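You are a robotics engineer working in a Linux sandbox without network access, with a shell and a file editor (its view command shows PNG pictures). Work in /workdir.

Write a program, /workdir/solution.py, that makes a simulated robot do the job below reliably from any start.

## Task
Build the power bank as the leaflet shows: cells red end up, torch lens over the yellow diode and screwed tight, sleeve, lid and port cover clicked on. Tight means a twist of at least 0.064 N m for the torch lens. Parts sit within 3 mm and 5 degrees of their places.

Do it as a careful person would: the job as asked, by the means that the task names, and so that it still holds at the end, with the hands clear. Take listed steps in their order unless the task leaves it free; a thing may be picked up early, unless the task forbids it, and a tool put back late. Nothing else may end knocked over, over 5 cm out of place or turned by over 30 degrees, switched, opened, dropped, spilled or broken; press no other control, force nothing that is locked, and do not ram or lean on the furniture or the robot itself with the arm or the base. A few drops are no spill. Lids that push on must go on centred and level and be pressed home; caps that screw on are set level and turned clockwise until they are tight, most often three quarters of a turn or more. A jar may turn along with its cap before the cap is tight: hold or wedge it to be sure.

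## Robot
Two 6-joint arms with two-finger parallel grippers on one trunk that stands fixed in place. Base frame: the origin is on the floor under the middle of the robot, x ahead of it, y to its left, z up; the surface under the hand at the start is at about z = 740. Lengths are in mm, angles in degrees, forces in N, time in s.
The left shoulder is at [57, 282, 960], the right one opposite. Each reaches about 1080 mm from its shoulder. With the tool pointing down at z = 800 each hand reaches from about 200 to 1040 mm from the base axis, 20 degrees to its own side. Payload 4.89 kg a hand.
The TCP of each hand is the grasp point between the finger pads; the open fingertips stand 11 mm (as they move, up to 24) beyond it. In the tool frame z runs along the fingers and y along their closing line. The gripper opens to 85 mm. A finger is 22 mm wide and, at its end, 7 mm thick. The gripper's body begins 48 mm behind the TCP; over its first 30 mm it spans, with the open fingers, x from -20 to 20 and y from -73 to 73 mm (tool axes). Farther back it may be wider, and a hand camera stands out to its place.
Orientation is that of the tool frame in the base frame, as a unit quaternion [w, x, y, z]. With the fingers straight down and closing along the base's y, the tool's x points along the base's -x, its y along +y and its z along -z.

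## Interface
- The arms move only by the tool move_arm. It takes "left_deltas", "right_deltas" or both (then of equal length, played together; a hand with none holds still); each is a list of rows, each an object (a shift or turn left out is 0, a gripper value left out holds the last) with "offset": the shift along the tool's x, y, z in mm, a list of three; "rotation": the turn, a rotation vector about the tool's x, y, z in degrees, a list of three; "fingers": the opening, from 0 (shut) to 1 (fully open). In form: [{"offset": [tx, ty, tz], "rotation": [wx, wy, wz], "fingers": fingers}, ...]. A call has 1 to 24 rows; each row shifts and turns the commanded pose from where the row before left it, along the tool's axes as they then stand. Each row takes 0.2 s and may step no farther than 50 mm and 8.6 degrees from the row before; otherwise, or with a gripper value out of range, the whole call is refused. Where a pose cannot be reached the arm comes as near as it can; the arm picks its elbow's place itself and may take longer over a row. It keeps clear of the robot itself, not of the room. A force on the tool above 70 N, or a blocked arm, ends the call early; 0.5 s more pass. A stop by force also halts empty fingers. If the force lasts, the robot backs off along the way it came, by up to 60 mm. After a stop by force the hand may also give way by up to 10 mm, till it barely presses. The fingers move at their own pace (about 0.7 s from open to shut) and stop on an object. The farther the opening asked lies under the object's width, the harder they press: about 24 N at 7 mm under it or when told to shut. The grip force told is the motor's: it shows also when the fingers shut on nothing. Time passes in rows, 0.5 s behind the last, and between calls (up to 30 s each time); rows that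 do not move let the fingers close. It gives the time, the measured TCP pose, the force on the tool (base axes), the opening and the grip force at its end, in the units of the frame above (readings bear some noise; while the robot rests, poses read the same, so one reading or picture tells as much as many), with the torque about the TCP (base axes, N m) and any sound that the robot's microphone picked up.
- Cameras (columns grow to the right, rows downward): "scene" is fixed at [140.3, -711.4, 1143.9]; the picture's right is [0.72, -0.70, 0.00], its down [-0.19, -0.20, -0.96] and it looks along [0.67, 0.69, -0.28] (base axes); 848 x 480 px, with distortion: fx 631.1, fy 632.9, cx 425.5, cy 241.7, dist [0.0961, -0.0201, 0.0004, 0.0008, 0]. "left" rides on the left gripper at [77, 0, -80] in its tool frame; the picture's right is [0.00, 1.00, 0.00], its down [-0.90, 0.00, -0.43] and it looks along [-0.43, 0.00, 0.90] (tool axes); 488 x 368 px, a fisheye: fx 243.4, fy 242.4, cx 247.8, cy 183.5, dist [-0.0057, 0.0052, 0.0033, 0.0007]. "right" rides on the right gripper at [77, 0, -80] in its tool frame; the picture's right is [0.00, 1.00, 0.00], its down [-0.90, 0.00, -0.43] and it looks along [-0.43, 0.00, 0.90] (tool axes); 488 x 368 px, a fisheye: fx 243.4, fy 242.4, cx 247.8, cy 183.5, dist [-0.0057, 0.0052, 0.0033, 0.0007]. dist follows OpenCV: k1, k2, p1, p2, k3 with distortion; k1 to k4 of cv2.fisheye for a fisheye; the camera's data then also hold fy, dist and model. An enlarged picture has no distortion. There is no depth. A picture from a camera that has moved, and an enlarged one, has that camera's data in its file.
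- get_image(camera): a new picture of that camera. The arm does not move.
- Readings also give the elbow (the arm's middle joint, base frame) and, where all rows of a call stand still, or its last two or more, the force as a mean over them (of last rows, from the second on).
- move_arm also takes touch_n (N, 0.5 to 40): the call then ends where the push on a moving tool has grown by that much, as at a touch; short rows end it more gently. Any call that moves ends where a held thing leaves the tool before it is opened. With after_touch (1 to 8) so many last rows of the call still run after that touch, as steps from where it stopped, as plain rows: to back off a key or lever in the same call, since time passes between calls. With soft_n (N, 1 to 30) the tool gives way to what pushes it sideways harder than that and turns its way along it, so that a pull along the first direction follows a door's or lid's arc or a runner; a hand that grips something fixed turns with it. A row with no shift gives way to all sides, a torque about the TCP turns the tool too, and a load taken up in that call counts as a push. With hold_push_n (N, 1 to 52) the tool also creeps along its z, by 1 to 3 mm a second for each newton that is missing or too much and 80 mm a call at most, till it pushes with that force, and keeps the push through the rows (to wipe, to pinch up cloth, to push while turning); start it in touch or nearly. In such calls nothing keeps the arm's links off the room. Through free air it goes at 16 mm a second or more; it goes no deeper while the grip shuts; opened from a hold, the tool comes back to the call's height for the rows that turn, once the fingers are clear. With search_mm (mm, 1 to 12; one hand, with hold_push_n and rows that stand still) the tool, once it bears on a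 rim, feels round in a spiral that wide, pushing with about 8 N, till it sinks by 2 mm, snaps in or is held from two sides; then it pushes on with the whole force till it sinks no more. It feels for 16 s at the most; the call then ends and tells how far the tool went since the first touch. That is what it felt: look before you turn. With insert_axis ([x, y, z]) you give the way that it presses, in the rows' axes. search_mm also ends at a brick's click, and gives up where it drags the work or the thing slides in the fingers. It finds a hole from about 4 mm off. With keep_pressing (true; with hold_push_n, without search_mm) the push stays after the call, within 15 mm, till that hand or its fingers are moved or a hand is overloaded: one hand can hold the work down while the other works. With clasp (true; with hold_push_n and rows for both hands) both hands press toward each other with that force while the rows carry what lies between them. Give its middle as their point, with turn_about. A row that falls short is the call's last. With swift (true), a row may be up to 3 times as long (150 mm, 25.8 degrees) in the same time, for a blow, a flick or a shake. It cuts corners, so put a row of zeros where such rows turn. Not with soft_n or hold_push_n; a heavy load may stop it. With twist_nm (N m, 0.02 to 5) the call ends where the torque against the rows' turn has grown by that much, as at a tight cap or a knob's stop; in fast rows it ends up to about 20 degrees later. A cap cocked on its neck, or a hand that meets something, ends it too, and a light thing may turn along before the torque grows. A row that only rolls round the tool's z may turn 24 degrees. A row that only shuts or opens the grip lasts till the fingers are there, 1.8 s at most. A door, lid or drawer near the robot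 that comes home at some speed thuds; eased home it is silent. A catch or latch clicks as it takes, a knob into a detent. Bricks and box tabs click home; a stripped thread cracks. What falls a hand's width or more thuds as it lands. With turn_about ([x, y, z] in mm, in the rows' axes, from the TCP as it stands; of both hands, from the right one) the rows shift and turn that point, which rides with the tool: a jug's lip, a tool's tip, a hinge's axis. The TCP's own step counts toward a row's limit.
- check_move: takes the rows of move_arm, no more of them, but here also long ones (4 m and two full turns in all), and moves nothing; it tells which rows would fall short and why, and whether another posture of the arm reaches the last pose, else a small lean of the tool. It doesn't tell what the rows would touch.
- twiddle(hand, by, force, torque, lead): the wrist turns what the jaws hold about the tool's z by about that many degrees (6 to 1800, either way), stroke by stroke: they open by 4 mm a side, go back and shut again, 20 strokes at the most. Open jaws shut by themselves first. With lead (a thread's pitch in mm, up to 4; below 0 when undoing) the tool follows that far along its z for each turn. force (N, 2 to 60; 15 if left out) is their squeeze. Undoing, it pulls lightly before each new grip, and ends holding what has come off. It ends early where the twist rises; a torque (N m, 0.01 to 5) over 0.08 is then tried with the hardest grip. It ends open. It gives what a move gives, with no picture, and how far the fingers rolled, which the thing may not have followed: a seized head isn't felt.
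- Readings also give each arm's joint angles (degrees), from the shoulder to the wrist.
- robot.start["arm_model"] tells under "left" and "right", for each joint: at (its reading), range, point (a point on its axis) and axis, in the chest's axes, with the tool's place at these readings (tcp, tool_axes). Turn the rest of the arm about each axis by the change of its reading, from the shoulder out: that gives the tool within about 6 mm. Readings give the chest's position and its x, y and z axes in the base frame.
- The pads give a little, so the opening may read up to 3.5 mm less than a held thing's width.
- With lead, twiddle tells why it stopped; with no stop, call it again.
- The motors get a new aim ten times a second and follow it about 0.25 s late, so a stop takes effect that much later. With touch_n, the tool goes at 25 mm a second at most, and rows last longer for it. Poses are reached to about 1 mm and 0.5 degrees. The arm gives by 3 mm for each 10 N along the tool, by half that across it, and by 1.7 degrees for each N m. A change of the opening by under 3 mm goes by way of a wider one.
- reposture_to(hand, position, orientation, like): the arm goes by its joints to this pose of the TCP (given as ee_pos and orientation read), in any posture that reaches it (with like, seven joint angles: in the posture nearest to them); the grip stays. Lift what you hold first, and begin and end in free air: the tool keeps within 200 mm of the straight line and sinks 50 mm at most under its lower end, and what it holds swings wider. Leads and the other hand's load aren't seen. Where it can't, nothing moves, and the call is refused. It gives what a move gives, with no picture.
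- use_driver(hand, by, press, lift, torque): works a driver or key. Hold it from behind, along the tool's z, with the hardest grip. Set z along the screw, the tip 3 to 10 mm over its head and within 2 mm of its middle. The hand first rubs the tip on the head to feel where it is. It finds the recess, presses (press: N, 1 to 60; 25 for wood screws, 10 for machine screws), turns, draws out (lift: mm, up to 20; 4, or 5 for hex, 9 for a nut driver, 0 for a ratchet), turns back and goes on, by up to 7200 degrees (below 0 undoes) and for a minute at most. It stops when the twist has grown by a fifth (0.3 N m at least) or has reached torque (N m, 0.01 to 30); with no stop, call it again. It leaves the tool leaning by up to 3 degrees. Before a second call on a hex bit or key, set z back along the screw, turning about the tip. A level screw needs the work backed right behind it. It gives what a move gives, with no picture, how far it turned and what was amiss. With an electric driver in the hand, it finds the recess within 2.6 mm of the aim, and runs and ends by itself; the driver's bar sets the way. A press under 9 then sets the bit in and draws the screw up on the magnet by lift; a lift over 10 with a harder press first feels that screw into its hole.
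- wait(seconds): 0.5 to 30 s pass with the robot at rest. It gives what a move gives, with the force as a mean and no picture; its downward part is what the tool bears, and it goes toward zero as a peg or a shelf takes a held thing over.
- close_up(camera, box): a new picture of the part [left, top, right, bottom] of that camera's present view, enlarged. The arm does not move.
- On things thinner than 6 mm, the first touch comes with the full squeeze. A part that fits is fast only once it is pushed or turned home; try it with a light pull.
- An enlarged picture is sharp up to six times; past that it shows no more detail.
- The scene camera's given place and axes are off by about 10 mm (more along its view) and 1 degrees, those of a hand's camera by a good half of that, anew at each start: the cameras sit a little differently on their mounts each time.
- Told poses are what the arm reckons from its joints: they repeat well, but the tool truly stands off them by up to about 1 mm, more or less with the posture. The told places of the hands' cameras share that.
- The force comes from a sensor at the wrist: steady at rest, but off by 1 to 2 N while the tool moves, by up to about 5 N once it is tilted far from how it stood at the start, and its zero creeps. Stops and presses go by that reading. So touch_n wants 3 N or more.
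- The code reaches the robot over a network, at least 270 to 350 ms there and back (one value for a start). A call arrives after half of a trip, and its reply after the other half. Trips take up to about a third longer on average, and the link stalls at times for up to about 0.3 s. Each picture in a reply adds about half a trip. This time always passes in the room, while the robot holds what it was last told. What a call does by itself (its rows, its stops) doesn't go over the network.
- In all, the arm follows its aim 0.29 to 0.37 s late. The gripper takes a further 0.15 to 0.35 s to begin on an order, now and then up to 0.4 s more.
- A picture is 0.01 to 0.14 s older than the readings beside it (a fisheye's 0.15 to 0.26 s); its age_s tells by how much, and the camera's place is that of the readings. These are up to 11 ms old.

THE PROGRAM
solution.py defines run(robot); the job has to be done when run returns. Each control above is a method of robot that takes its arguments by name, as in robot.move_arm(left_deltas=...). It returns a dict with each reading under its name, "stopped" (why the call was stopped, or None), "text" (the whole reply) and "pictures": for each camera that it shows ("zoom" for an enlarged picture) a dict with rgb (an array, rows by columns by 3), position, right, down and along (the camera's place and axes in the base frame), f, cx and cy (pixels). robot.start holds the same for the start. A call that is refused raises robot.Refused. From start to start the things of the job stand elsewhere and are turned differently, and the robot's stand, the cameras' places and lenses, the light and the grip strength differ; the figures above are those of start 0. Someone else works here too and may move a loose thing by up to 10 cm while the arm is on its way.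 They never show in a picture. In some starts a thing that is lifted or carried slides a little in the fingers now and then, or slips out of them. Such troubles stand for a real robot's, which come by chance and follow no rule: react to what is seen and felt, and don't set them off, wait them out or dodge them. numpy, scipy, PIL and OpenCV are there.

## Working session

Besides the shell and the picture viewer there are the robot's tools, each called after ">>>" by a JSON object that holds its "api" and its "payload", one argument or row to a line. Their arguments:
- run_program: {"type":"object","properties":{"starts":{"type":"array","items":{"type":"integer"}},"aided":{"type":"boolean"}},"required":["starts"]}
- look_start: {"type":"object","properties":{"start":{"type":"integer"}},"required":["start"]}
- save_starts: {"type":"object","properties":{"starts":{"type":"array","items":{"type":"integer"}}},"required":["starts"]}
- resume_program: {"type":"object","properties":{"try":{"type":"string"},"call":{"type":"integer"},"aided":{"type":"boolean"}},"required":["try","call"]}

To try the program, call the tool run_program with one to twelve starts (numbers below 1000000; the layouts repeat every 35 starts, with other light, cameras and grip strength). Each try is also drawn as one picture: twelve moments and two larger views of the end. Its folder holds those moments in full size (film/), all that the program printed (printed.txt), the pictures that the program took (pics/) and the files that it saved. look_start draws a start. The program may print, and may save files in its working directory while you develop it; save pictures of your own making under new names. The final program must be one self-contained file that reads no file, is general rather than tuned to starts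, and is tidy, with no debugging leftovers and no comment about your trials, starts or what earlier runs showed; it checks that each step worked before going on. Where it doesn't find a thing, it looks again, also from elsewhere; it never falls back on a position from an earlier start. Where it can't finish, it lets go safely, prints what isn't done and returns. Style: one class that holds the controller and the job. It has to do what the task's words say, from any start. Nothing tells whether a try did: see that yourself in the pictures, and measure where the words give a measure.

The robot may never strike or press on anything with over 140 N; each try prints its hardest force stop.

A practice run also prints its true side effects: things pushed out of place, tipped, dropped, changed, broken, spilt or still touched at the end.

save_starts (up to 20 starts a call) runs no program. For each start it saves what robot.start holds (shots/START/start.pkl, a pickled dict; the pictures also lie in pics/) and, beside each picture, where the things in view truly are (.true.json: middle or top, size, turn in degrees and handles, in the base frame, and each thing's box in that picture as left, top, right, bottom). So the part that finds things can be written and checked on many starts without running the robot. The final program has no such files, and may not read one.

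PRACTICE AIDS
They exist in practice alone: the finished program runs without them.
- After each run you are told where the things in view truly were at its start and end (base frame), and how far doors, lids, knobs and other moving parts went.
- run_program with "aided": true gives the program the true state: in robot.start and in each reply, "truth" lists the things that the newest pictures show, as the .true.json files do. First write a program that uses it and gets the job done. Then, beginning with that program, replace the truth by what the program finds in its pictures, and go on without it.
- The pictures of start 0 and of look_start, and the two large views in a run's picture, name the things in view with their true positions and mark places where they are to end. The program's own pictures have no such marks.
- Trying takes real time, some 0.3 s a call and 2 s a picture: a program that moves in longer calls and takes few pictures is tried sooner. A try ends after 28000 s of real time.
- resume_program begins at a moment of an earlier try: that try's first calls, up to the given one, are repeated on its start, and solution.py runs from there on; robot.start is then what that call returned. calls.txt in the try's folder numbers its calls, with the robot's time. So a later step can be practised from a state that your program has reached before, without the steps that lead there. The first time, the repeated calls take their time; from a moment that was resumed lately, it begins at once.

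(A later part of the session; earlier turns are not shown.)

```bash
cd /workdir; sed -n 260,520p src/f_class.py
```

```text
    def add_sightings(self, views):
        """Takes up those of the missing parts that the views show, the large ones first."""
        for kind in sorted((KINDS[name] for name in GRIPS if self.missing(name)), key=size_of, reverse=True):
            others = self.obstacles()
            fits = [fit for view in views
                    for fit in self.detect(view, kind, view.middle, 160, others, 14 if kind.name == "cell" else 3)]
            for fit in sorted(fits, key=merit, reverse=True):
                taken = np.vstack([posed(self.bench, np.vstack([FLOOR, FURNITURE]))] + [posed(p.pose, p.kind.solids) for p in self.parts])
                if self.missing(kind.name) and clearance(posed(fit.pose, kind.solids), taken) > -0.8 * min(kind.height, 6):
                    self.parts.append(Record(kind=kind, pose=fit.pose, model=None, fitted=False))

    def overlook(self, x, y, turn):
        """A wide view of the bench around a point."""
        middle = self.bench @ rigid(x, y)
        view = self.visit(self.nearest_arm(middle[:3, 3]), middle[:3, 3], 330, 165, turn)
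        view.middle = middle
        return view

    def survey(self):
        for spots in SURVEYS:
            if any(self.missing(name) for name in GRIPS):
                self.add_sightings([self.overlook(*spot) for spot in spots])

    def levelled(self, kind, pose):
        """The pose at rest on the ground, if a part is that near to it. Round parts get their x turned down."""
        if not kind.period and 30 < slant(pose[:3, 2]) < 170:
            pose = pose @ rigid(yaw=heading(-pose[2, :3]))
        turn = max(UPRIGHT + ON_END + ON_SIDE + UPSIDE_DOWN, key=lambda turn: turn[2, :3] @ pose[2, :3])
        middle, tilt = middle_of(kind, pose), np.radians(slant(turn[2, :3], pose[2, :3]))
        level = rigid(*middle[:2], self.ground(middle), heading((pose @ inv(turn))[:3, 0])) @ resting(kind, turn)
        return level if np.hypot(norm(middle_of(kind, level) - middle), size_of(kind) * tilt) < 3 else pose

    def likeliest(self, part, fits, count, play):
        """The best fits that differ from each other and in which a part rests on something, within that play."""
        kind, others, chosen = part.kind, self.things(part), []
        for fit in sorted(fits, key=lambda fit: -fit.merit):
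            solids, middle = posed(fit.pose, kind.solids), middle_of(kind, fit.pose)
            gap = clearance(solids, others)
            rests = gap > -7 and abs(min(gap, clearance(solids, posed(self.bench, FLOOR)))) < play
            new = all(norm(middle - middle_of(kind, other.pose)) > 6 or slant(fit.pose[:3, 2], other.pose[:3, 2]) > 15
                      for other in chosen)
            if len(chosen) < count and rests and new:
                chosen.append(fit)
        return chosen

    def examine(self, views, part):
        """How a part, lying any way up near where it was thought to be, best fits several pictures at once."""
        kind, others, middle = part.kind, self.things(part), middle_of(part.kind, part.pose)
        ground = rigid(*middle[:2], max(self.ground(middle), lowest(posed(part.pose, kind.solids)) - 12))
        starts = self.likeliest(part, [fit for view in views for fit in glimpses(view, kind, [ground], 25, others)], 16, 20)
        fits = [fit_freely(views, kind, start.model, start.pose, others, (8, 6, 4, 3, 2, 1.5, 1, 1)) for start in starts]
        fits += [fit_freely(views, kind, model, pose, others, (4, 3, 2, 1.5, 1, 1))
                 for model in kind.models for pose in (part.pose, part.pose @ rigid(yaw=180))]
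        fit = next(iter(self.likeliest(part, fits, 1, 6)), None)
        if fit and not kind.period and 80 < slant(fit.pose[:3, 2]) < 100:
            fit.score = score_if_rocking(views, fit, others)
        return fit

    def inspect(self, arm, part):
        """Looks from several sides how a part lies; tells whether it is about where it was thought to be."""
        middle, radius = middle_of(part.kind, part.pose), max(size_of(part.kind) + 30, 60)
        sides = ((-100, 0, 10), (-50, -5, 20), (0, -5, 20), (50, -5, 20), (100, 0, 10))
        fit = self.examine([self.visit(arm, middle, 220, radius, *side) for side in sides], part)
        if not fit or fit.score < FAIR_SCORE:
            return False
        part.pose, part.model = self.levelled(part.kind, fit.pose), fit.model
        return True

    def search(self, kind, spots):
        """Looks over spots of the bench for a missing part, and closely at whatever resembles it."""
        part, inspected = Record(kind=kind, fitted=False), []
        for spot in spots:
            view = self.overlook(*spot)
            fits = glimpses(view, kind, [shifted(view.middle, height * UP) for height in (0, 25, 70)], 160, self.things())
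            for fit in self.likeliest(part, fits, 2, 20):
                part.pose, middle = fit.pose, middle_of(kind, fit.pose)
                if fit.score > FAINT_SCORE and all(norm(middle - other) > 15 for other in inspected):
                    inspected.append(middle)
                    if self.inspect(self.nearest_arm(middle), part):
                        self.parts.append(part)
                        return

    def retrieve(self, kind):
        """Looks for a part that was just lost; when no other one is left, all over the bench."""
        if self.last_seen is not None and self.missing(kind.name):
            x, y, _ = carried(inv(self.bench), self.last_seen)
            self.search(kind, [(x, y, turn) for turn in (0, 60, -60)])
        self.last_seen = None
        if not self.loose(kind):
            self.search(kind, SEARCH + FAR_SEARCH)
        if not self.loose(kind):
            raise RuntimeError(f"the {kind.name} was not found")

    # Planning

    def easiest(self, arm, tools, solids, obstacles, like, rise, spare):
        """The cost and the pose of that tool pose to which the arm comes down most easily.

        Its last way, so high, has to be straight, with that much stretch to spare.
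        """
        ranked, best = [], (np.inf, None)
        for tool in downward(tools):
            joints = posture(arm, tool)
            slack = min(joints.slack, posture(arm, shifted(tool, rise * UP)).slack)
            if slack >= spare and abs(joints.roll) < 168 and joints.height > -60:
                rolling = abs(joints.roll) + (0 if like is None else abs(joints.roll - posture(arm, like).roll))
                failures = sum(norm(tool[:3, 3] - failed[:3, 3]) < 10 and abs(tool[:3, 1] @ failed[:3, 1]) > 0.94
                               for failed in self.failed_grips)
                ranked.append((rolling / 60 + max(15 - slack, 0) / 5 + norm(tool[:3, 3] - arm.base) / 100 + 8 * failures, tool))
        for cost, tool in sorted(ranked, key=lambda entry: entry[0]):
            if cost < best[0]:
                way = np.vstack([posed(pose, solids) for pose in column(arm, tool, 75)])
                gap = clearance(way, obstacles, 8)
                cost += 3 * max(3 - gap, 0) + (8 - gap) / 3 if gap > 0.2 else np.inf
                best = (cost, tool) if cost < best[0] else best
        return best

    def way_to_pick(self, arm, part, grasp, poses, like=None, spare=2):
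        obstacles = np.vstack([posed(self.bench, FLOOR), posed(rigid(z=6 * grasp.scrapes), self.things(part))])
        return self.easiest(arm, poses @ grasp.tool, hand_solids(grasp.opening, grasp.width), obstacles, like, 20, spare)

    def way_to_place(self, arm, part, grasp, places, fitting, spare=2):
        rise = 5 + fitting * max(step.lead for step in STEPS if step.name == part.kind.name)
        fingers = NOTHING if fitting else posed(rigid(z=-3.5), finger_solids(grasp.width + 14, grasp.width))
        return self.easiest(arm, placing_tools(places, grasp.hold), np.vstack([HAND_BODY, fingers]),
                            self.obstacles(part), arm.aim, rise, spare)

    def plan(self, part, places, fitting):
        """The handiest arm and grasp to bring a part to one of the places, or None."""
        best, poses = Record(cost=np.inf), same_poses(part.kind, part.pose)
        if not part.kind.period and 30 < slant(part.pose[:3, 2]) < 150:
            poses = [part.pose @ rigid(yaw=yaw) for yaw in ((0, 180) if slant(part.pose[:3, 2]) < 60 else (0,))]
        suitable = [grasp for grasp in grasps(part, fitting) if len(placing_tools(places, grasp.hold))]
        for grasp, arm in itertools.product(suitable, self.arms):
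            cost = grasp.cost + 2 * (not self.stack_view or self.stack_view.arm is not arm)
            if (cost + 12 < best.cost and self.way_to_pick(arm, part, grasp, poses, None, 4)[1] is not None
                    and clearance(hand_solids(grasp.width + 2, grasp.width + 2), posed(grasp.hold, part.kind.solids)) > 0):
                place_cost, place = self.way_to_place(arm, part, grasp, places, fitting, 6)
                if cost + place_cost + 6 < best.cost:
                    pick_cost, pick = self.way_to_pick(arm, part, grasp, poses, place, 4)
                    if cost + place_cost + pick_cost < best.cost:
                        best = Record(cost=cost + place_cost + pick_cost, part=part, arm=arm, grasp=grasp, pick=pick, place=place)
        return best if best.cost < np.inf else None

    def places_aside(self, kind):
        """Lists of places on the table with room for the fingers; those in which the part ends nearer to upright first."""
        others = np.vstack([posed(part.pose, part.kind.solids) for part in self.parts])
        spots = [self.bench @ rigid(x, y, -MAT.thickness) for x, y in PUT_DOWN_SPOTS]
        spots = [spot for spot in spots if clearance(posed(spot, post(2 * size_of(kind) + 30, 0, 80)), others) > 0]
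        ways = [UPRIGHT, LEANING if kind.height < 20 else [], ON_RIDGE if kind.name == "port cover" else ON_END, ON_SIDE + UPSIDE_DOWN]
        return [np.array([spot @ rigid(yaw=yaw) @ resting(kind, turn) for turn in turns for spot in spots[:3] for yaw in range(0, 360, 30)])
                for turns in ways if turns and spots]

    def ways_out(self, part):
        """Level shifts that bring a part, without meeting anything, to where the fingers have room; the shortest first."""
        kind, others, middle = part.kind, self.things(part), middle_of(part.kind, part.pose)
        length, width = 2 * kind.solids[:, 12:14].max(0)
        for distance, skew, angle in itertools.product(range(25, 110, 12), (0, 12, -12), range(0, 360, 90)):
            shift = distance * rigid(yaw=heading(part.pose[:3, 0]) + angle + skew)[:3, 0]
            way = np.vstack([posed(rigid(*share * shift[:2], 2) @ part.pose, kind.solids) for share in np.linspace(0.1, 1, 10)])
            end = rigid(*(middle + shift)[:2], self.ground(middle), heading(part.pose[:3, 0]))
            room = max(clearance(posed(end, slab(30, width + 28, 0, 40, x * length)), others) for x in (-0.35, 0, 0.35))
            if self.ground(middle + shift) <= self.ground(middle) and clearance(way, others) > -2 and room > 1:
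                yield shift

    def plan_pushing(self, part, place):
        """How the shut fingers can push a flat part by its edge into its place, if that is near, or else into the open."""
        kind, middle = part.kind, middle_of(part.kind, part.pose)
        if not kind.period or kind.height > 30 or abs(part.pose[2, 2]) < 0.8:
            return None
        home = (middle_of(kind, place) - middle) * (1, 1, 0)
        for shift in [home] if norm(home) < 15 else self.ways_out(part):
            ahead, stroke = unit(shift), shift + 8 * unit(shift)
            obstacles = np.vstack([posed(rigid(*-share * stroke), self.things(part)) for share in np.linspace(0, 1, 5)])
            depth = min(kind.solids[:, 12:14].max(0) / (abs(ahead @ part.pose[:3, :2]) + 1e-6))
            for aside, arm in itertools.product((0, 5, -5, 10, -10), self.arms):
                rim = aside * np.cross(UP, ahead) - depth * ahead
                rim = middle + rim - UP * (rim @ part.pose[:3, 2] / part.pose[2, 2] + kind.height / 2 + 2.5)
                spot = rim - 15 * ahead + UP * max(self.ground(middle) - rim[2], 0)
                tools = [rigid(*spot, heading(ahead) + yaw) @ FINGERS_DOWN @ rigid(pitch=tilt)
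                         @ rigid(11 * np.sign(tilt), z=-finger_length(0)) for yaw in (90, -90) for tilt in (0, 8, -8, 16, -16, 24, -24)]
                tools = [tool for tool in tools if posture(arm, shifted(tool, stroke)).slack > 3]
                _, tool = self.easiest(arm, np.reshape(tools, (-1, 4, 4)), hand_solids(0), obstacles, None, 20, 3)
                if tool is not None:
                    return Record(part=part, arm=arm, tool=tool, shift=shift, stroke=stroke)
        return None

    # Handling

    def glance(self, arm, part):
        """Tells whether one picture shows the part where it was thought to be, and corrects its pose."""
        kind = part.kind
        view = self.look(arm, middle_of(kind, part.pose), size_of(kind) + 18)
        if part.model:
            fit = fit_model([view], part.model, part.pose, [0.5] * 6, self.things(part), reaches=(2, 1.5, 1, 1))
            pose = self.levelled(kind, fit.pose) if fit.score > FAIR_SCORE else None
        else:
            pose = next((fit.pose for fit in self.detect(view, kind, part.pose, 12, self.obstacles(part), 2)), None)
        if pose is not None:
            part.pose = pose
        return pose is not None

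    def pick(self, plan):
        """Looks at the part once more and takes it."""
        arm, part, grasp = plan.arm, plan.part, plan.grasp
        self.travel(arm, plan.pick, grasp.opening)
        in_sight = self.glance(arm, part)
        if not in_sight and not self.inspect(arm, part):
            self.lose(part, "was not where it had been seen")
        part.pose = nearest(same_poses(part.kind, part.pose), plan.pick @ inv(grasp.tool))
        _, tool = self.way_to_pick(arm, part, grasp, [part.pose])
        if tool is None:
            raise InterruptedError(f"the {part.kind.name} needs another grasp")
        if not in_sight:
            self.travel(arm, tool, grasp.opening)
        self.failed_grips.append(tool)
        if not self.lower(arm, tool):
            self.lose(part, "could not be reached")
        if grasp.scrapes:
            self.lower(arm, shifted(tool, -5 * UP), 1, 3, near=10)
        self.grip(arm, 0)
        if abs(self.opening(arm) - grasp.width) > 3:
            self.let_go(arm, max(grasp.opening, self.opening(arm) + 8))
            self.lose(part, "was not caught")
        self.failed_grips.pop()
        arm.load, part.hold, part.width, part.model = part, grasp.hold, grasp.width, None

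    def lose(self, part, reason):
        self.forget(part)
        self.last_seen = part.pose[:3, 3]
        raise InterruptedError(f"the {part.kind.name} {reason}")

    def let_go(self, arm, opening):
        if arm.load:
            arm.load.pose, arm.load = self.tool_pose(arm) @ arm.load.hold, None
        self.move(arm, [opening, *column(arm, arm.aim, 30)[:1]], step=10, rest=0)

    def measure_hold(self, arm):
        """Looks how the part lies in the fingers; tells whether it could be seen."""
        part, tool = arm.load, self.tool_pose(arm)
        guess, others = tool @ part.hold, self.obstacles()
        view = self.look(arm, carried(guess, part.kind.height / 2 * UP), size_of(part.kind) + 12)
        spread = [3, 0.5, 1, 0.5, 3, 1] if size_of(part.kind) > 30 else [3, 0.5, 0.3, 0.3, 0.3, 1]
        pose = self.measure(view, part.kind, guess, spread, others, 10, 0.2)
        if pose is not None:
            part.hold = inv(tool) @ pose
        return pose is not None

    def put_aside(self, arm):
        """Puts the held part on a free place of the table, as near to upright as the hand can turn it."""
        part = arm.load
        tools = (self.way_to_place(arm, part, part, places, False)[1] for places in self.places_aside(part.kind))
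        tool = next((tool for tool in tools if tool is not None), None)
        if tool is None:
            raise RuntimeError(f"there is no room to put the {part.kind.name} down")
        place = tool @ part.hold
        self.travel(arm, tool)
        self.lower(arm, shifted(tool, 10 * UP))
        self.lower(arm, shifted(tool, -8 * UP), 1.5, 3, near=30)
        self.let_go(arm, part.width + 14)
        part.pose = place
```

```bash
cd /workdir; sed -n 520,760p src/f_class.py
```

```text
        part.pose = place
        if slant(place[:3, 2]) > 1 and not self.inspect(arm, part):
            self.lose(part, "did not stay where it was put")

    def push(self, plan):
        arm, part = plan.arm, plan.part
        self.pushes += 1
        self.travel(arm, plan.tool, 1)
        if self.lower(arm, shifted(plan.tool, 3 * UP)):
            self.lower(arm, shifted(plan.tool, -2 * UP), 1, 3, near=10)
            self.move(arm, [shifted(arm.aim, plan.stroke)], step=4, touch_n=12)
            self.move(arm, [shifted(arm.aim, 4 * (UP - unit(plan.shift)))])
            part.pose = shifted(part.pose, plan.shift)
        if not self.inspect(arm, part):
            self.lose(part, "did not go where it was pushed")

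    def sight_stack(self, step, plan):
        """Measures the part that the next one goes on, with the hand turned as it will be for fitting it."""
        arm, kind, view = plan.arm, step.on, self.stack_view
        guess = self.stack @ rigid(z=LEVELS[kind.name])
        top = carried(guess, kind.height * UP)
        fresh = view and view.arm is arm and norm(turn_between(view.tool, plan.place)) < 45
        for turn in (None, 40, -40):
            if turn:
                view = self.visit(arm, top, 190, 85, turn)
            elif not fresh:
                self.travel(arm, shifted(plan.place, 60 * UP), 85)
                view = self.stack_view = self.look(arm, top, 85)
            pose = self.measure(view, kind, guess, [2, 2, 0.7, 0.3, 0.3, 1], grown(self.obstacles(), -1), 4)
            if pose is not None:
                self.stack = rigid(*pose[:2, 3], self.bench[2, 3], heading(pose[:3, 0]))
                return
        self.stack_view, self.last_seen = None, top
        raise InterruptedError(f"the {kind.name} was not seen in its place")

    def insert(self, arm, step, place):
        """Slides the held part into its place, feeling around where it catches."""
        part = arm.load
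        if not self.measure_hold(arm):
            raise InterruptedError(f"the {step.name} was not seen in the fingers")
        _, tool = self.way_to_place(arm, part, part, [place], True)
        if tool is None:
            raise InterruptedError(f"the {step.name} lies badly in the fingers")
        tips = lowest(posed(tool, finger_solids(self.opening(arm))))
        tool = shifted(tool, UP * max(place[2, 3] + step.ledge - tips, 0))
        entry = shifted(tool, UP * (step.lead + 3))
        self.move(arm, column(arm, entry, max(arm.aim[2, 3] - entry[2, 3], 0)), step=15, rest=3)
        arm.tare = arm.tare + self.force(arm)
        beyond = 0 if step.falls else 3
        play = 2 + (THREAD_LENGTH if step.screws else 3 if step.clicks else 0)
        for x, y in FEELING:
            if self.lower(arm, shifted(tool, (x, y, -beyond)), 3 if step.lead > 20 else 2, 3, beyond + play):
                return
        raise InterruptedError(f"the {step.name} did not go in")

    def click_home(self, arm, step, since):
        """Presses until the catch takes, giving way sideways, and tries it with a light pull."""
        for _ in range(20):
            force = self.force(arm)
            if self.latched(since) and force[2] > 2 or force[2] > step.clicks:
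                break
            self.move(arm, [shifted(arm.aim, (0.1 * force[0], 0.1 * force[1], -1.5))], rest=3)
        holds = self.latched(since)
        if step.pull:
            self.ease(arm)
            resting = arm.aim
            self.ease(arm, step.pull)
            holds = self.force(arm)[2] < -3
            self.move(arm, [resting], step=2, rest=2)
        if not holds:
            raise InterruptedError(f"the {step.name} did not click")

    def screw_on(self, arm):
        """Runs the lens down its thread and tightens it to the measured twist."""
        part = arm.load
        part.pose, arm.load = self.tool_pose(arm) @ part.hold, None
        for _ in range(5):
            self.call("twiddle", hand=arm.name, by=500, torque=0.08, lead=THREAD_PITCH, force=8)
            if self.reading["stopped"]:
                break
        arm.aim = self.tool_pose(arm)
        self.move(arm, [arm.aim @ rigid(yaw=-60 - posture(arm, arm.aim).roll)], rest=6)
        slack = self.twist(arm)
        self.grip(arm, part.width - 5.5)
        twists = []
        for _ in range(30):
            self.move(arm, [arm.aim @ rigid(yaw=3)], rest=5)
            twists.append(self.twist(arm) - slack)
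            if min(twists[-2:]) > LENS_TORQUE:
                return
        self.let_go(arm, 40)
        raise InterruptedError("the torch lens did not get tight")

    def confirm(self, arm, part, place):
        """Looks whether the part sits in its place."""
        kind, top = part.kind, carried(self.stack, (place[2, 3] - self.stack[2, 3] + part.kind.height) * UP)
        self.travel(arm, shifted(arm.aim, 35 * UP), 85)
        view = self.stack_view = self.look(arm, top, 85)
        for turn in (40, -40, None):
            pose = self.measure(view, kind, place, [2, 2, 2, 2, 2, 2] if kind.period else [2, 2, 0.5, 0.1, 0.1, 1], grown(self.obstacles(part), -1))
            if pose is not None and sits(kind, pose, place):
                part.pose = pose
                return
            if turn:
                view = self.visit(arm, top, 190, 85, turn)
        self.lose(part, "was not seen to sit right")

    # The job

    def fasten(self, arm, step, since):
        """Clicks or screws the held part on where its step says so, and lets go of it."""
        width = arm.load.width
        if step.clicks:
            self.click_home(arm, step, since)
        if step.screws:
            self.screw_on(arm)
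        self.let_go(arm, width + 12)

    def fit(self, step, plan):
        arm, part = plan.arm, plan.part
        self.sight_stack(step, plan)
        self.pick(plan)
        place = nearest(same_poses(part.kind, self.stack @ step.offset), plan.place @ part.hold)
        self.travel(arm, place @ inv(part.hold))
        since, self.stack_view = len(self.sounds), None
        self.insert(arm, step, place)
        self.fasten(arm, step, since)
        part.pose = place
        self.confirm(arm, part, place)
        part.fitted = True

    def adopt(self, step, part, places):
        """Finishes a step whose part has turned out to be in its place already."""
        self.stack_view = None
        if step.clicks or step.screws:
            plan = self.plan(part, places, True)
            if not plan:
                raise RuntimeError(f"the {step.name} cannot be gripped in its place")
            self.pick(plan)
            self.fasten(plan.arm, step, len(self.sounds))
        part.fitted = True

    def plan_aside(self, parts):
        plans = (self.plan(part, places, False) for places in self.places_aside(parts[0].kind) for part in parts)
        return next(filter(None, plans), None)

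    def rearrange(self, parts, place):
        """Brings one of the parts to where it can be taken better, or else takes a neighbour away."""
        plan = self.plan_aside(parts)
        pushing = not plan and self.pushes < 4 and next(filter(None, (self.plan_pushing(part, place) for part in parts)), None)
        if pushing:
            self.push(pushing)
            return
        around = sorted((clearance(posed(part.pose, part.kind.solids), posed(other.pose, other.kind.solids), 90), number)
                        for part in parts for number, other in enumerate(self.parts)
                        if not other.fitted and other.kind is not part.kind)
        for gap, number in around:
            if not plan and gap < 90:
                plan = self.plan_aside([self.parts[number]])
        if not plan:
            raise RuntimeError(f"the {parts[0].kind.name} cannot be gripped where it lies")
        self.pick(plan)
        self.put_aside(plan.arm)

    def attempt(self, step):
        """Fits the step's part, or else makes it easier to fit; tells whether the step is done."""
        kind = KINDS[step.name]
        places = same_poses(kind, self.stack @ step.offset)
        loose = sorted(self.loose(kind), key=lambda part: norm(part.pose[:3, 3] - self.stack[:3, 3]))
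        on_stack = [part for part in loose if clearance(posed(part.pose, kind.solids), posed(self.stack, OVER_THE_JIG)) < 0]
        for part in on_stack:
            if sits(kind, part.pose, places[0], 5 if step.clicks or step.screws else 2.7):
                self.adopt(step, part, places)
                return True
        handy = [part for part in loose if not on_stack and (kind.period or slant(part.pose[:3, 2]) < 8)]
        plan = next(filter(None, (self.plan(part, places, True) for part in handy)), None)
        if plan:
            self.fit(step, plan)
            return True
        self.rearrange(on_stack or loose, places[0])
        return False

    def empty_hands(self):
        for arm in self.arms:
            if arm.load:
                self.put_aside(arm)

    def carry_out(self, step):
        self.failed_grips, self.pushes = [], 0
        for _ in range(ATTEMPTS):
            try:
                self.empty_hands()
                self.retrieve(KINDS[step.name])
                if self.attempt(step):
                    return
            except InterruptedError as trouble:
                print(f"Trying again: {trouble}.")
        raise RuntimeError(f"the {step.name} could not be fitted")

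    def prepare(self):
        for arm in self.arms:
            self.travel(arm, arm.home)
        self.find_jig()
        for arm in self.arms:
            self.calibrate(arm)
        self.survey()

    def withdraw(self):
        """Puts down what the hands hold and takes them clear of the bench."""
        for _ in range(3):
            try:
                self.empty_hands()
                for arm in self.arms:
                    self.travel(arm, arm.home)
                return
            except (RuntimeError, InterruptedError) as trouble:
                print(f"While withdrawing: {trouble}.")

    def build(self):
        try:
            if self.stack is None:
                self.prepare()
            for step in STEPS[self.steps_done:]:
                self.carry_out(step)
                self.steps_done += 1
            print("The power bank is built.")
        except (RuntimeError, InterruptedError) as trouble:
            print(f"Stopped: {trouble}. Not done: {', '.join(step.name for step in STEPS[self.steps_done:])}.")
        self.withdraw()


def run(robot):
    PowerBankBuilder(robot).build()
```

```bash
cd /workdir; grep -n "twiddle" runs/040_start17/log.txt | cut -c1-600; ls runs/040_start17 | head -20; grep -n "come off" runs/*/log.txt | cut -c1-300
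```

```text
calls.txt
film
film.png
fits.stream
inspects.stream
log.txt
pics
printed.txt
searches.stream
shots.stream
solution.py
states
runs/040_start17/log.txt:541:690 t2369/1397 r fit>fasten>screw_on n0 at [864.9, -82.7, 867.8] F [1.7, -1.1, 1.2] Tz 0.03 w 24.8 it has come off its thread and is still held {'heard': 'pop', 'fingers rolled': 72.0, 'strokes': 3}
runs/041_start56/log.txt:484:285 t688/1034 r fit>fasten>screw_on n0 at [863.9, -81.0, 869.3] F [0.2, -1.3, -0.3] Tz -0.01 w 24.8 it has come off its thread and is still held {'heard': 'pop', 'fingers rolled': 60.0, 'strokes': 1}
```

```bash
cd /workdir; sed -n 525,600p runs/040_start17/log.txt | cut -c1-260; echo; sed -n 470,530p runs/041_start56/log.txt | cut -c1-260; cat runs/040_start17/printed.txt | tail
```

```text
    plan fit torch lens [ 920.5  -281.58  748.  ] yaw -121.0 tilt 0.0 0.1s right cost 21.2 grasp [ 0.    0.   26.93] tilt 0 open 41 rolls -1 1
    measure lid [865.04 -45.   827.1 ] yaw -90.4 tilt 0.1 d [-0.    0.01 -0.4 ] [-0.1  -0.01  0.01] sc 1.00 
680 t2264/1287 r fit>pick>travel n19 at [920.2, -281.4, 853.1] F [1.2, -1.3, 1.6] Tz 0.05 w 41.1  
681 pic#115 right pick>glance>look
    glance True moved [ 0.08 -0.08  0.  ] [ 0.  0. -0.] sc 1.0 
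682 t2269/1290 r fit>pick>lower n17 at [920.8, -281.8, 774.7] F [1.7, -0.7, 1.8] Tz 0.03 w 41.1  
    lowered True off [ 0.21 -0.14 -0.23] [-0.11  0.12 -0.27] slack 54
683 t2270/1291 r fit>pick>grip n1 at [920.8, -281.7, 774.8] F [1.7, -1.2, 1.7] Tz 0.02 w 24.8  
684 t2274/1294 r fit>travel n13 at [864.8, -82.5, 887.9] F [1.4, -1.4, 1.5] Tz 0.04 w 24.8  
685 pic#116 right insert>measure_hold>look
    measure torch lens [864.81 -82.65 861.12] yaw 14.7 tilt 0.1 d [ 0.07 -0.21  0.15] [-0.23 -0.3  -0.  ] sc 0.88 
686 t2276/1296 r fit>insert n5 at [865.0, -82.9, 878.3] F [1.6, -1.2, 1.8] Tz 0.03 w 24.8  
687 t2279/1299 r fit>insert>lower n8 at [864.7, -83.1, 869.9] F [2.0, -1.2, 1.8] Tz 0.03 w 24.8 TOUCH 
    lowered True off [-0.14 -0.22  4.62] [ 0.09 -0.09 -0.07] slack 40
688 t2309/1336 r fit>fasten>screw_on n0 at [865.6, -82.8, 869.2] F [1.8, -1.3, 1.9] Tz 0.03 w 37.7  {'fingers rolled': 500.0, 'strokes': 4}
689 t2348/1375 r fit>fasten>screw_on n0 at [864.8, -82.9, 867.7] F [1.7, -1.1, 1.6] Tz 0.05 w 37.7  {'fingers rolled': 500.0, 'strokes': 4}
690 t2369/1397 r fit>fasten>screw_on n0 at [864.9, -82.7, 867.8] F [1.7, -1.1, 1.2] Tz 0.03 w 24.8 it has come off its thread and is still held {'heard': 'pop', 'fingers rolled': 72.0, 'strokes': 3}
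691 t2373/1406 r fit>fasten>screw_on n15 at [865.0, -82.6, 868.1] F [1.7, -1.2, 1.5] Tz 0.03 w 24.8  
692 t2374/1409 r fasten>screw_on>grip n1 at [865.0, -82.6, 868.1] F [1.6, -1.0, 1.4] Tz 0.04 w 24.8  
693 t2376/1413 r fit>fasten>screw_on n6 at [865.0, -82.6, 868.1] F [1.6, -1.0, 1.6] Tz 0.05 w 24.8  
694 t2378/1418 r fit>fasten>screw_on n6 at [865.1, -82.6, 868.1] F [1.6, -0.7, 1.4] Tz 0.03 w 24.8  
695 t2380/1422 r fit>fasten>screw_on n6 at [865.1, -82.6, 868.1] F [1.8, -0.6, 1.5] Tz 0.03 w 24.8  
696 t2382/1426 r fit>fasten>screw_on n6 at [865.1, -82.6, 868.0] F [1.6, -1.0, 1.1] Tz 0.05 w 24.8  
697 t2385/1429 r fit>fasten>screw_on n6 at [865.1, -82.6, 868.0] F [1.6, -1.5, 1.1] Tz 0.04 w 24.8  
698 t2387/1433 r fit>fasten>screw_on n6 at [865.1, -82.6, 868.0] F [1.8, -1.3, 1.1] Tz 0.06 w 24.8  
699 t2389/1436 r fit>fasten>screw_on n6 at [865.1, -82.6, 868.0] F [1.4, -1.2, 1.6] Tz 0.04 w 24.8  
700 t2391/1440 r fit>fasten>screw_on n6 at [865.1, -82.6, 867.9] F [1.6, -1.0, 1.1] Tz 0.04 w 24.8  
701 t2393/1444 r fit>fasten>screw_on n6 at [865.1, -82.6, 867.9] F [1.6, -1.3, 1.3] Tz 0.06 w 24.8  
702 t2396/1447 r fit>fasten>screw_on n6 at [865.1, -82.6, 867.9] F [1.5, -1.2, 1.1] Tz 0.03 w 24.8  
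703 t2399/1453 r fit>fasten>screw_on n6 at [865.0, -82.5, 867.9] F [1.5, -0.9, 1.3] Tz 0.04 w 24.8  
704 t2401/1456 r fit>fasten>screw_on n6 at [865.0, -82.5, 867.9] F [1.6, -0.9, 1.3] Tz 0.05 w 24.8  
705 t2403/1460 r fit>fasten>screw_on n6 at [865.0, -82.5, 867.9] F [1.5, -1.1, 1.0] Tz 0.05 w 24.8  
706 t2405/1464 r fit>fasten>screw_on n6 at [865.0, -82.6, 867.8] F [1.3, -1.2, 0.9] Tz 0.04 w 24.8  
707 t2407/1467 r fit>fasten>screw_on n6 at [865.0, -82.6, 867.8] F [1.7, -1.1, 1.2] Tz 0.04 w 24.8  
708 t2410/1471 r fit>fasten>screw_on n6 at [865.0, -82.6, 867.8] F [2.0, -1.2, 1.2] Tz 0.05 w 24.8  
709 t2412/1475 r fit>fasten>screw_on n6 at [865.0, -82.6, 867.8] F [1.8, -1.3, 1.1] Tz 0.04 w 24.8  
710 t2414/1479 r fit>fasten>screw_on n6 at [865.0, -82.6, 867.8] F [1.5, -1.4, 1.3] Tz 0.04 w 24.8  
711 t2416/1483 r fit>fasten>screw_on n6 at [864.9, -82.6, 867.8] F [2.0, -1.0, 1.1] Tz 0.05 w 24.8  
712 t2418/1487 r fit>fasten>screw_on n6 at [864.9, -82.6, 867.8] F [1.6, -1.1, 1.3] Tz 0.06 w 24.8  
713 t2420/1492 r fit>fasten>screw_on n6 at [864.8, -82.7, 867.8] F [1.9, -1.1, 1.4] Tz 0.08 w 24.8  
714 t2423/1498 r fit>fasten>screw_on n6 at [864.7, -82.7, 867.8] F [1.5, -1.2, 1.2] Tz 0.08 w 24.8  
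715 t2425/1504 r fit>fasten>screw_on n6 at [864.6, -82.7, 867.8] F [1.5, -1.0, 1.3] Tz 0.09 w 24.8  
716 t2427/1509 r fit>fasten>screw_on n6 at [864.5, -82.7, 867.8] F [1.3, -1.1, 1.2] Tz 0.08 w 24.8  
717 t2429/1515 r fit>fasten>screw_on n6 at [864.4, -82.7, 867.8] F [1.7, -0.7, 1.2] Tz 0.05 w 24.8  
718 t2431/1520 r fit>fasten>screw_on n6 at [864.4, -82.7, 867.8] F [1.9, -1.0, 1.1] Tz 0.08 w 24.8  
719 t2434/1526 r fit>fasten>screw_on n6 at [864.4, -82.7, 867.8] F [1.7, -1.3, 1.3] Tz 0.12 w 24.8  
720 t2436/1531 r fit>fasten>screw_on n6 at [864.4, -82.7, 867.8] F [1.9, -1.0, 1.6] Tz 0.12 w 24.8  
721 t2438/1536 r fit>fasten>screw_on n6 at [864.4, -82.7, 867.8] F [1.8, -1.1, 1.0] Tz 0.13 w 24.8  
722 t2440/1541 r fit>fasten>screw_on n6 at [864.4, -82.8, 867.8] F [1.8, -0.9, 1.2] Tz 0.14 w 24.8  
723 t2442/1544 r fit>fasten>let_go n4 at [864.8, -82.5, 898.0] F [1.8, -0.9, 1.5] Tz 0.03 w 36.6  
724 t2446/1546 r fit>confirm>travel n6 at [865.1, -82.6, 933.0] F [1.8, -0.9, 1.2] Tz 0.04 w 85.1  
725 pic#117 right fit>confirm>look
    measure torch lens [862.97 -82.72 841.29] yaw 14.6 tilt 0.0 d [-1.7   0.73 -0.21] [ 0.01 -0.02  0.  ] sc 1.00 
    ===== STEP 18 port cover at call 725 real 1547
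    attempt at call 725
    plan fit port cover [ 909.79 -348.5   748.  ] yaw 84.6 tilt 0.0 0.1s right cost 22.9 grasp [ 0.   0.  28.5] tilt 0 open 28 rolls -91 -18
    measure lid [864.41 -44.69 826.96] yaw -91.9 tilt 0.1 d [-0.31 -0.63 -0.54] [-0.11 -0.03 -1.51] sc 1.00 
726 t2452/1549 r fit>pick>travel n18 at [909.9, -348.5, 853.8] F [2.0, -1.1, 1.7] Tz 0.03 w 28.5  
727 pic#118 right pick>glance>look
    detect port cover ['[ 910.93 -348.29  748.01] yaw 84.8 tilt 0.0 sc 1.00'] 
728 t2457/1552 r fit>pick>lower n17 at [911.0, -348.2, 777.1] F [1.6, -1.2, 2.0] Tz 0.03 w 28.5  
    lowered True off [0.07 0.09 0.59] [-0.16  0.01  0.24] slack 71
729 t2458/1554 r fit>pick>grip n1 at [911.0, -348.2, 777.4] F [1.8, -0.9, 2.2] Tz 0.03 w 11.8  
    DROPPED port cover row 5
731 t2463/1557 r fit>travel n19 at [899.6, -266.0, 867.1] F [1.8, -1.5, 1.0] Tz 0.02 w 0.0 test drop 
    TROUBLE the port cover left the fingers
    SEARCH port cover 3 [  42. -262.    0.]
732 t2468/1559 r overlook>visit>travel n17 at [850.7, -314.4, 973.3] F [1.9, -1.0, 0.8] Tz 0.06 w 84.7  
733 pic#119 right overlook>visit>look
    candidates ['[ 903. -311.  753.] tilt 5 sc 1.00', '[ 903. -311.  754.] tilt 54 sc 1.00']
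734 t2503/1610 r inspect>visit>travel n17 at [901.4, -349.9, 889.6] F [2.3, -1.4, 1.5] Tz 0.02 w 84.7  
735 pic#120 right inspect>visit>look
736 t2507/1612 r inspect>visit>travel n11 at [896.1, -304.6, 879.4] F [2.2, -0.9, 1.0] Tz 0.05 w 84.7  
737 pic#121 right inspect>visit>look
738 t2510/1615 r inspect>visit>travel n12 at [893.5, -312.6, 879.8] F [2.1, -0.8, 1.0] Tz 0.04 w 84.7  
739 pic#122 right inspect>visit>look

276 pic#79 right fit>sight_stack>look
    measure lid [864.54 -43.81 827.  ] yaw -90.6 tilt 0.1 d [ 0.28  0.06 -0.5 ] [-0.08 -0.06 -0.02] sc 1.00 
277 t668/1008 r fit>pick>travel n11 at [925.8, -298.9, 852.8] F [0.2, -0.6, 0.4] Tz 0.02 w 40.8  
278 pic#80 right pick>glance>look
    detect torch lens ['[ 925.2  -299.41  748.  ] yaw -0.1 tilt 0.0 sc 1.00'] 
279 t673/1012 r fit>pick>lower n17 at [925.8, -298.8, 774.0] F [0.5, -0.7, 0.1] Tz 0.02 w 40.8  
    lowered True off [ 0.6   0.61 -0.93] [ 0.   -0.23 -0.32] slack 52
280 t675/1013 r fit>pick>grip n1 at [925.8, -298.8, 774.1] F [0.5, -1.0, -0.2] Tz 0.01 w 24.8  
281 t678/1016 r fit>travel n13 at [864.3, -81.7, 887.5] F [0.4, -0.4, -1.0] Tz 0.01 w 24.8  
282 pic#81 right insert>measure_hold>look
    measure torch lens [864.14 -81.97 861.04] yaw 14.5 tilt 0.5 d [-0.29 -0.32  0.48] [ 0.04 -0.32  0.  ] sc 0.87 
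283 t681/1019 r fit>insert n5 at [864.6, -81.3, 877.7] F [0.5, -0.5, -0.9] Tz 0.0 w 24.8  
284 t684/1023 r fit>insert>lower n8 at [864.6, -81.7, 869.1] F [1.3, -0.9, -0.2] Tz 0.02 w 24.8 TOUCH 
    lowered True off [ 0.09 -0.33  4.15] [ 0.17 -0.18 -0.04] slack 39
285 t688/1034 r fit>fasten>screw_on n0 at [863.9, -81.0, 869.3] F [0.2, -1.3, -0.3] Tz -0.01 w 24.8 it has come off its thread and is still held {'heard': 'pop', 'fingers rolled': 60.0, 'strokes': 1}
286 t691/1039 r fit>fasten>screw_on n7 at [864.2, -81.2, 869.3] F [0.2, -1.0, -0.4] Tz -0.01 w 24.8  
287 t692/1043 r fasten>screw_on>grip n1 at [864.3, -81.2, 869.2] F [0.0, -1.0, -0.8] Tz 0.0 w 24.8  
288 t695/1048 r fit>fasten>screw_on n6 at [864.2, -81.3, 869.1] F [0.0, -0.5, -0.5] Tz 0.02 w 24.8  
289 t697/1053 r fit>fasten>screw_on n6 at [864.2, -81.3, 869.1] F [-0.7, -0.7, -0.6] Tz 0.03 w 24.8  
290 t699/1057 r fit>fasten>screw_on n6 at [864.2, -81.4, 869.0] F [0.3, -0.6, -0.1] Tz 0.0 w 24.8  
291 t701/1062 r fit>fasten>screw_on n6 at [864.4, -81.5, 869.0] F [0.6, -1.1, -0.7] Tz -0.01 w 24.8  
292 t703/1068 r fit>fasten>screw_on n6 at [864.4, -81.5, 868.9] F [0.4, -0.1, -0.3] Tz 0.01 w 24.8  
293 t705/1073 r fit>fasten>screw_on n6 at [864.5, -81.8, 868.8] F [0.9, -1.0, -0.8] Tz 0.02 w 24.8  
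294 t708/1079 r fit>fasten>screw_on n6 at [864.4, -81.8, 868.8] F [-0.1, -0.6, -1.0] Tz 0.01 w 24.8  
295 t710/1086 r fit>fasten>screw_on n6 at [864.4, -81.8, 868.8] F [0.8, -0.4, -1.2] Tz 0.01 w 24.8  
296 t712/1092 r fit>fasten>screw_on n6 at [864.4, -81.8, 868.8] F [-0.1, -0.6, -0.3] Tz 0.01 w 24.8  
297 t714/1096 r fit>fasten>screw_on n6 at [864.3, -81.9, 868.8] F [-0.2, -0.9, -0.5] Tz 0.02 w 24.8  
298 t716/1100 r fit>fasten>screw_on n6 at [864.3, -81.9, 868.7] F [0.1, -0.8, 0.0] Tz 0.01 w 24.8  
299 t718/1104 r fit>fasten>screw_on n6 at [864.3, -81.9, 868.7] F [0.1, -0.3, -1.1] Tz 0.02 w 24.8  
300 t720/1108 r fit>fasten>screw_on n6 at [864.3, -81.9, 868.7] F [0.2, -0.8, -0.6] Tz 0.01 w 24.8  
301 t722/1112 r fit>fasten>screw_on n6 at [864.3, -81.9, 868.7] F [-0.6, 0.0, -1.1] Tz 0.0 w 24.8  
302 t725/1116 r fit>fasten>screw_on n6 at [864.2, -81.9, 868.7] F [-0.1, -0.9, -0.7] Tz 0.0 w 24.8  
303 t727/1120 r fit>fasten>screw_on n6 at [864.2, -81.9, 868.7] F [-0.8, -0.9, -0.9] Tz 0.01 w 24.8  
304 t729/1125 r fit>fasten>screw_on n6 at [864.1, -82.1, 868.7] F [-0.3, -0.5, -1.1] Tz -0.01 w 24.8  
305 t731/1130 r fit>fasten>screw_on n6 at [864.1, -82.1, 868.7] F [0.5, -0.7, -0.6] Tz 0.01 w 24.8  
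306 t733/1134 r fit>fasten>screw_on n6 at [864.2, -82.0, 868.6] F [0.0, 0.0, -0.6] Tz -0.01 w 24.8  
307 t735/1138 r fit>fasten>screw_on n6 at [864.2, -82.1, 868.6] F [-0.2, -0.6, -0.2] Tz 0.01 w 24.8  
308 t737/1142 r fit>fasten>screw_on n6 at [864.2, -82.1, 868.6] F [-0.1, -0.9, -0.6] Tz 0.0 w 24.8  
309 t740/1146 r fit>fasten>screw_on n6 at [864.2, -82.1, 868.6] F [-0.1, -0.5, -0.7] Tz 0.0 w 24.8  
310 t742/1150 r fit>fasten>screw_on n6 at [864.2, -82.1, 868.6] F [0.2, -0.3, -0.8] Tz -0.02 w 24.8  
311 t744/1154 r fit>fasten>screw_on n6 at [864.1, -82.1, 868.6] F [0.3, -0.3, -0.6] Tz 0.01 w 24.8  
312 t746/1159 r fit>fasten>screw_on n6 at [864.1, -82.1, 868.6] F [0.3, -0.5, -0.5] Tz 0.01 w 24.8  
313 t748/1163 r fit>fasten>screw_on n6 at [864.1, -82.1, 868.6] F [0.2, -0.8, -0.4] Tz 0.0 w 24.8  
314 t750/1167 r fit>fasten>screw_on n6 at [864.1, -82.1, 868.6] F [0.2, -0.5, -0.7] Tz 0.03 w 24.8  
315 t752/1172 r fit>fasten>screw_on n6 at [864.0, -82.1, 868.6] F [0.9, -1.0, 0.5] Tz 0.0 w 24.8  
316 t755/1176 r fit>fasten>screw_on n6 at [864.0, -82.1, 868.6] F [0.3, -0.8, -0.2] Tz 0.01 w 24.8  
317 t757/1180 r fit>fasten>screw_on n6 at [864.0, -82.1, 868.5] F [0.5, 0.5, -0.3] Tz 0.02 w 24.8  
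318 t759/1183 r fasten>screw_on>let_go n4 at [864.4, -81.4, 898.7] F [-0.1, -0.7, -0.8] Tz 0.0 w 40.0  
    TROUBLE the torch lens did not get tight
    attempt at call 318
    plan fit torch lens [864.36 -82.19 842.65] yaw 14.5 tilt 0.2 0.1s right cost 24.9 grasp [ 0.    0.   26.93] tilt 0 open 41 rolls -75 -105
319 t763/1185 r adopt>pick>travel n14 at [864.9, -82.1, 893.1] F [-0.7, 0.1, -0.7] Tz 0.0 w 40.0  
320 pic#82 right pick>glance>look
    detect torch lens ['[864.98 -81.15 842.97] yaw 14.5 tilt 0.3 sc 0.88'] 
321 t766/1187 r adopt>pick>lower n6 at [864.9, -81.9, 868.8] F [0.3, 0.0, -0.7] Tz 0.02 w 40.0  
    lowered True off [ 0.05 -0.79 -1.11] [ 0.44 -0.06  0.05] slack 40
322 t767/1189 r adopt>pick>grip n1 at [865.0, -81.9, 869.1] F [-0.3, -0.1, -0.2] Tz 0.01 w 24.8  
323 t806/1254 r adopt>fasten>screw_on n0 at [863.1, -80.9, 868.5] F [0.6, -1.0, 0.1] Tz 0.01 w 37.6  {'fingers rolled': 500.0, 'strokes': 4}
324 t845/1313 r adopt>fasten>screw_on n0 at [863.9, -81.7, 868.1] F [0.2, -1.1, -0.2] Tz 0.01 w 36.9 the twist at the wrist rose to the torque asked for {'fingers rolled': 405.0, 'strokes': 5}
325 t847/1314 r adopt>fasten>screw_on n8 at [864.0, -81.8, 868.4] F [0.2, -1.1, -0.4] Tz 0.01 w 36.9  
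326 t849/1316 r fasten>screw_on>grip n1 at [864.0, -81.8, 868.4] F [0.4, -1.1, -0.3] Tz 0.01 w 24.8  
Trying again: the sleeve left the fingers.
(test drop lid 7 )
Trying again: the lid left the fingers.
Trying again: the lid did not stay where it was put.
(test drop torch lens 5 )
Trying again: the torch lens left the fingers.
(test drop port cover 5 )
Trying again: the port cover left the fingers.
The power bank is built.
calls 758 pics 128 real s 1676 cpu 521
```

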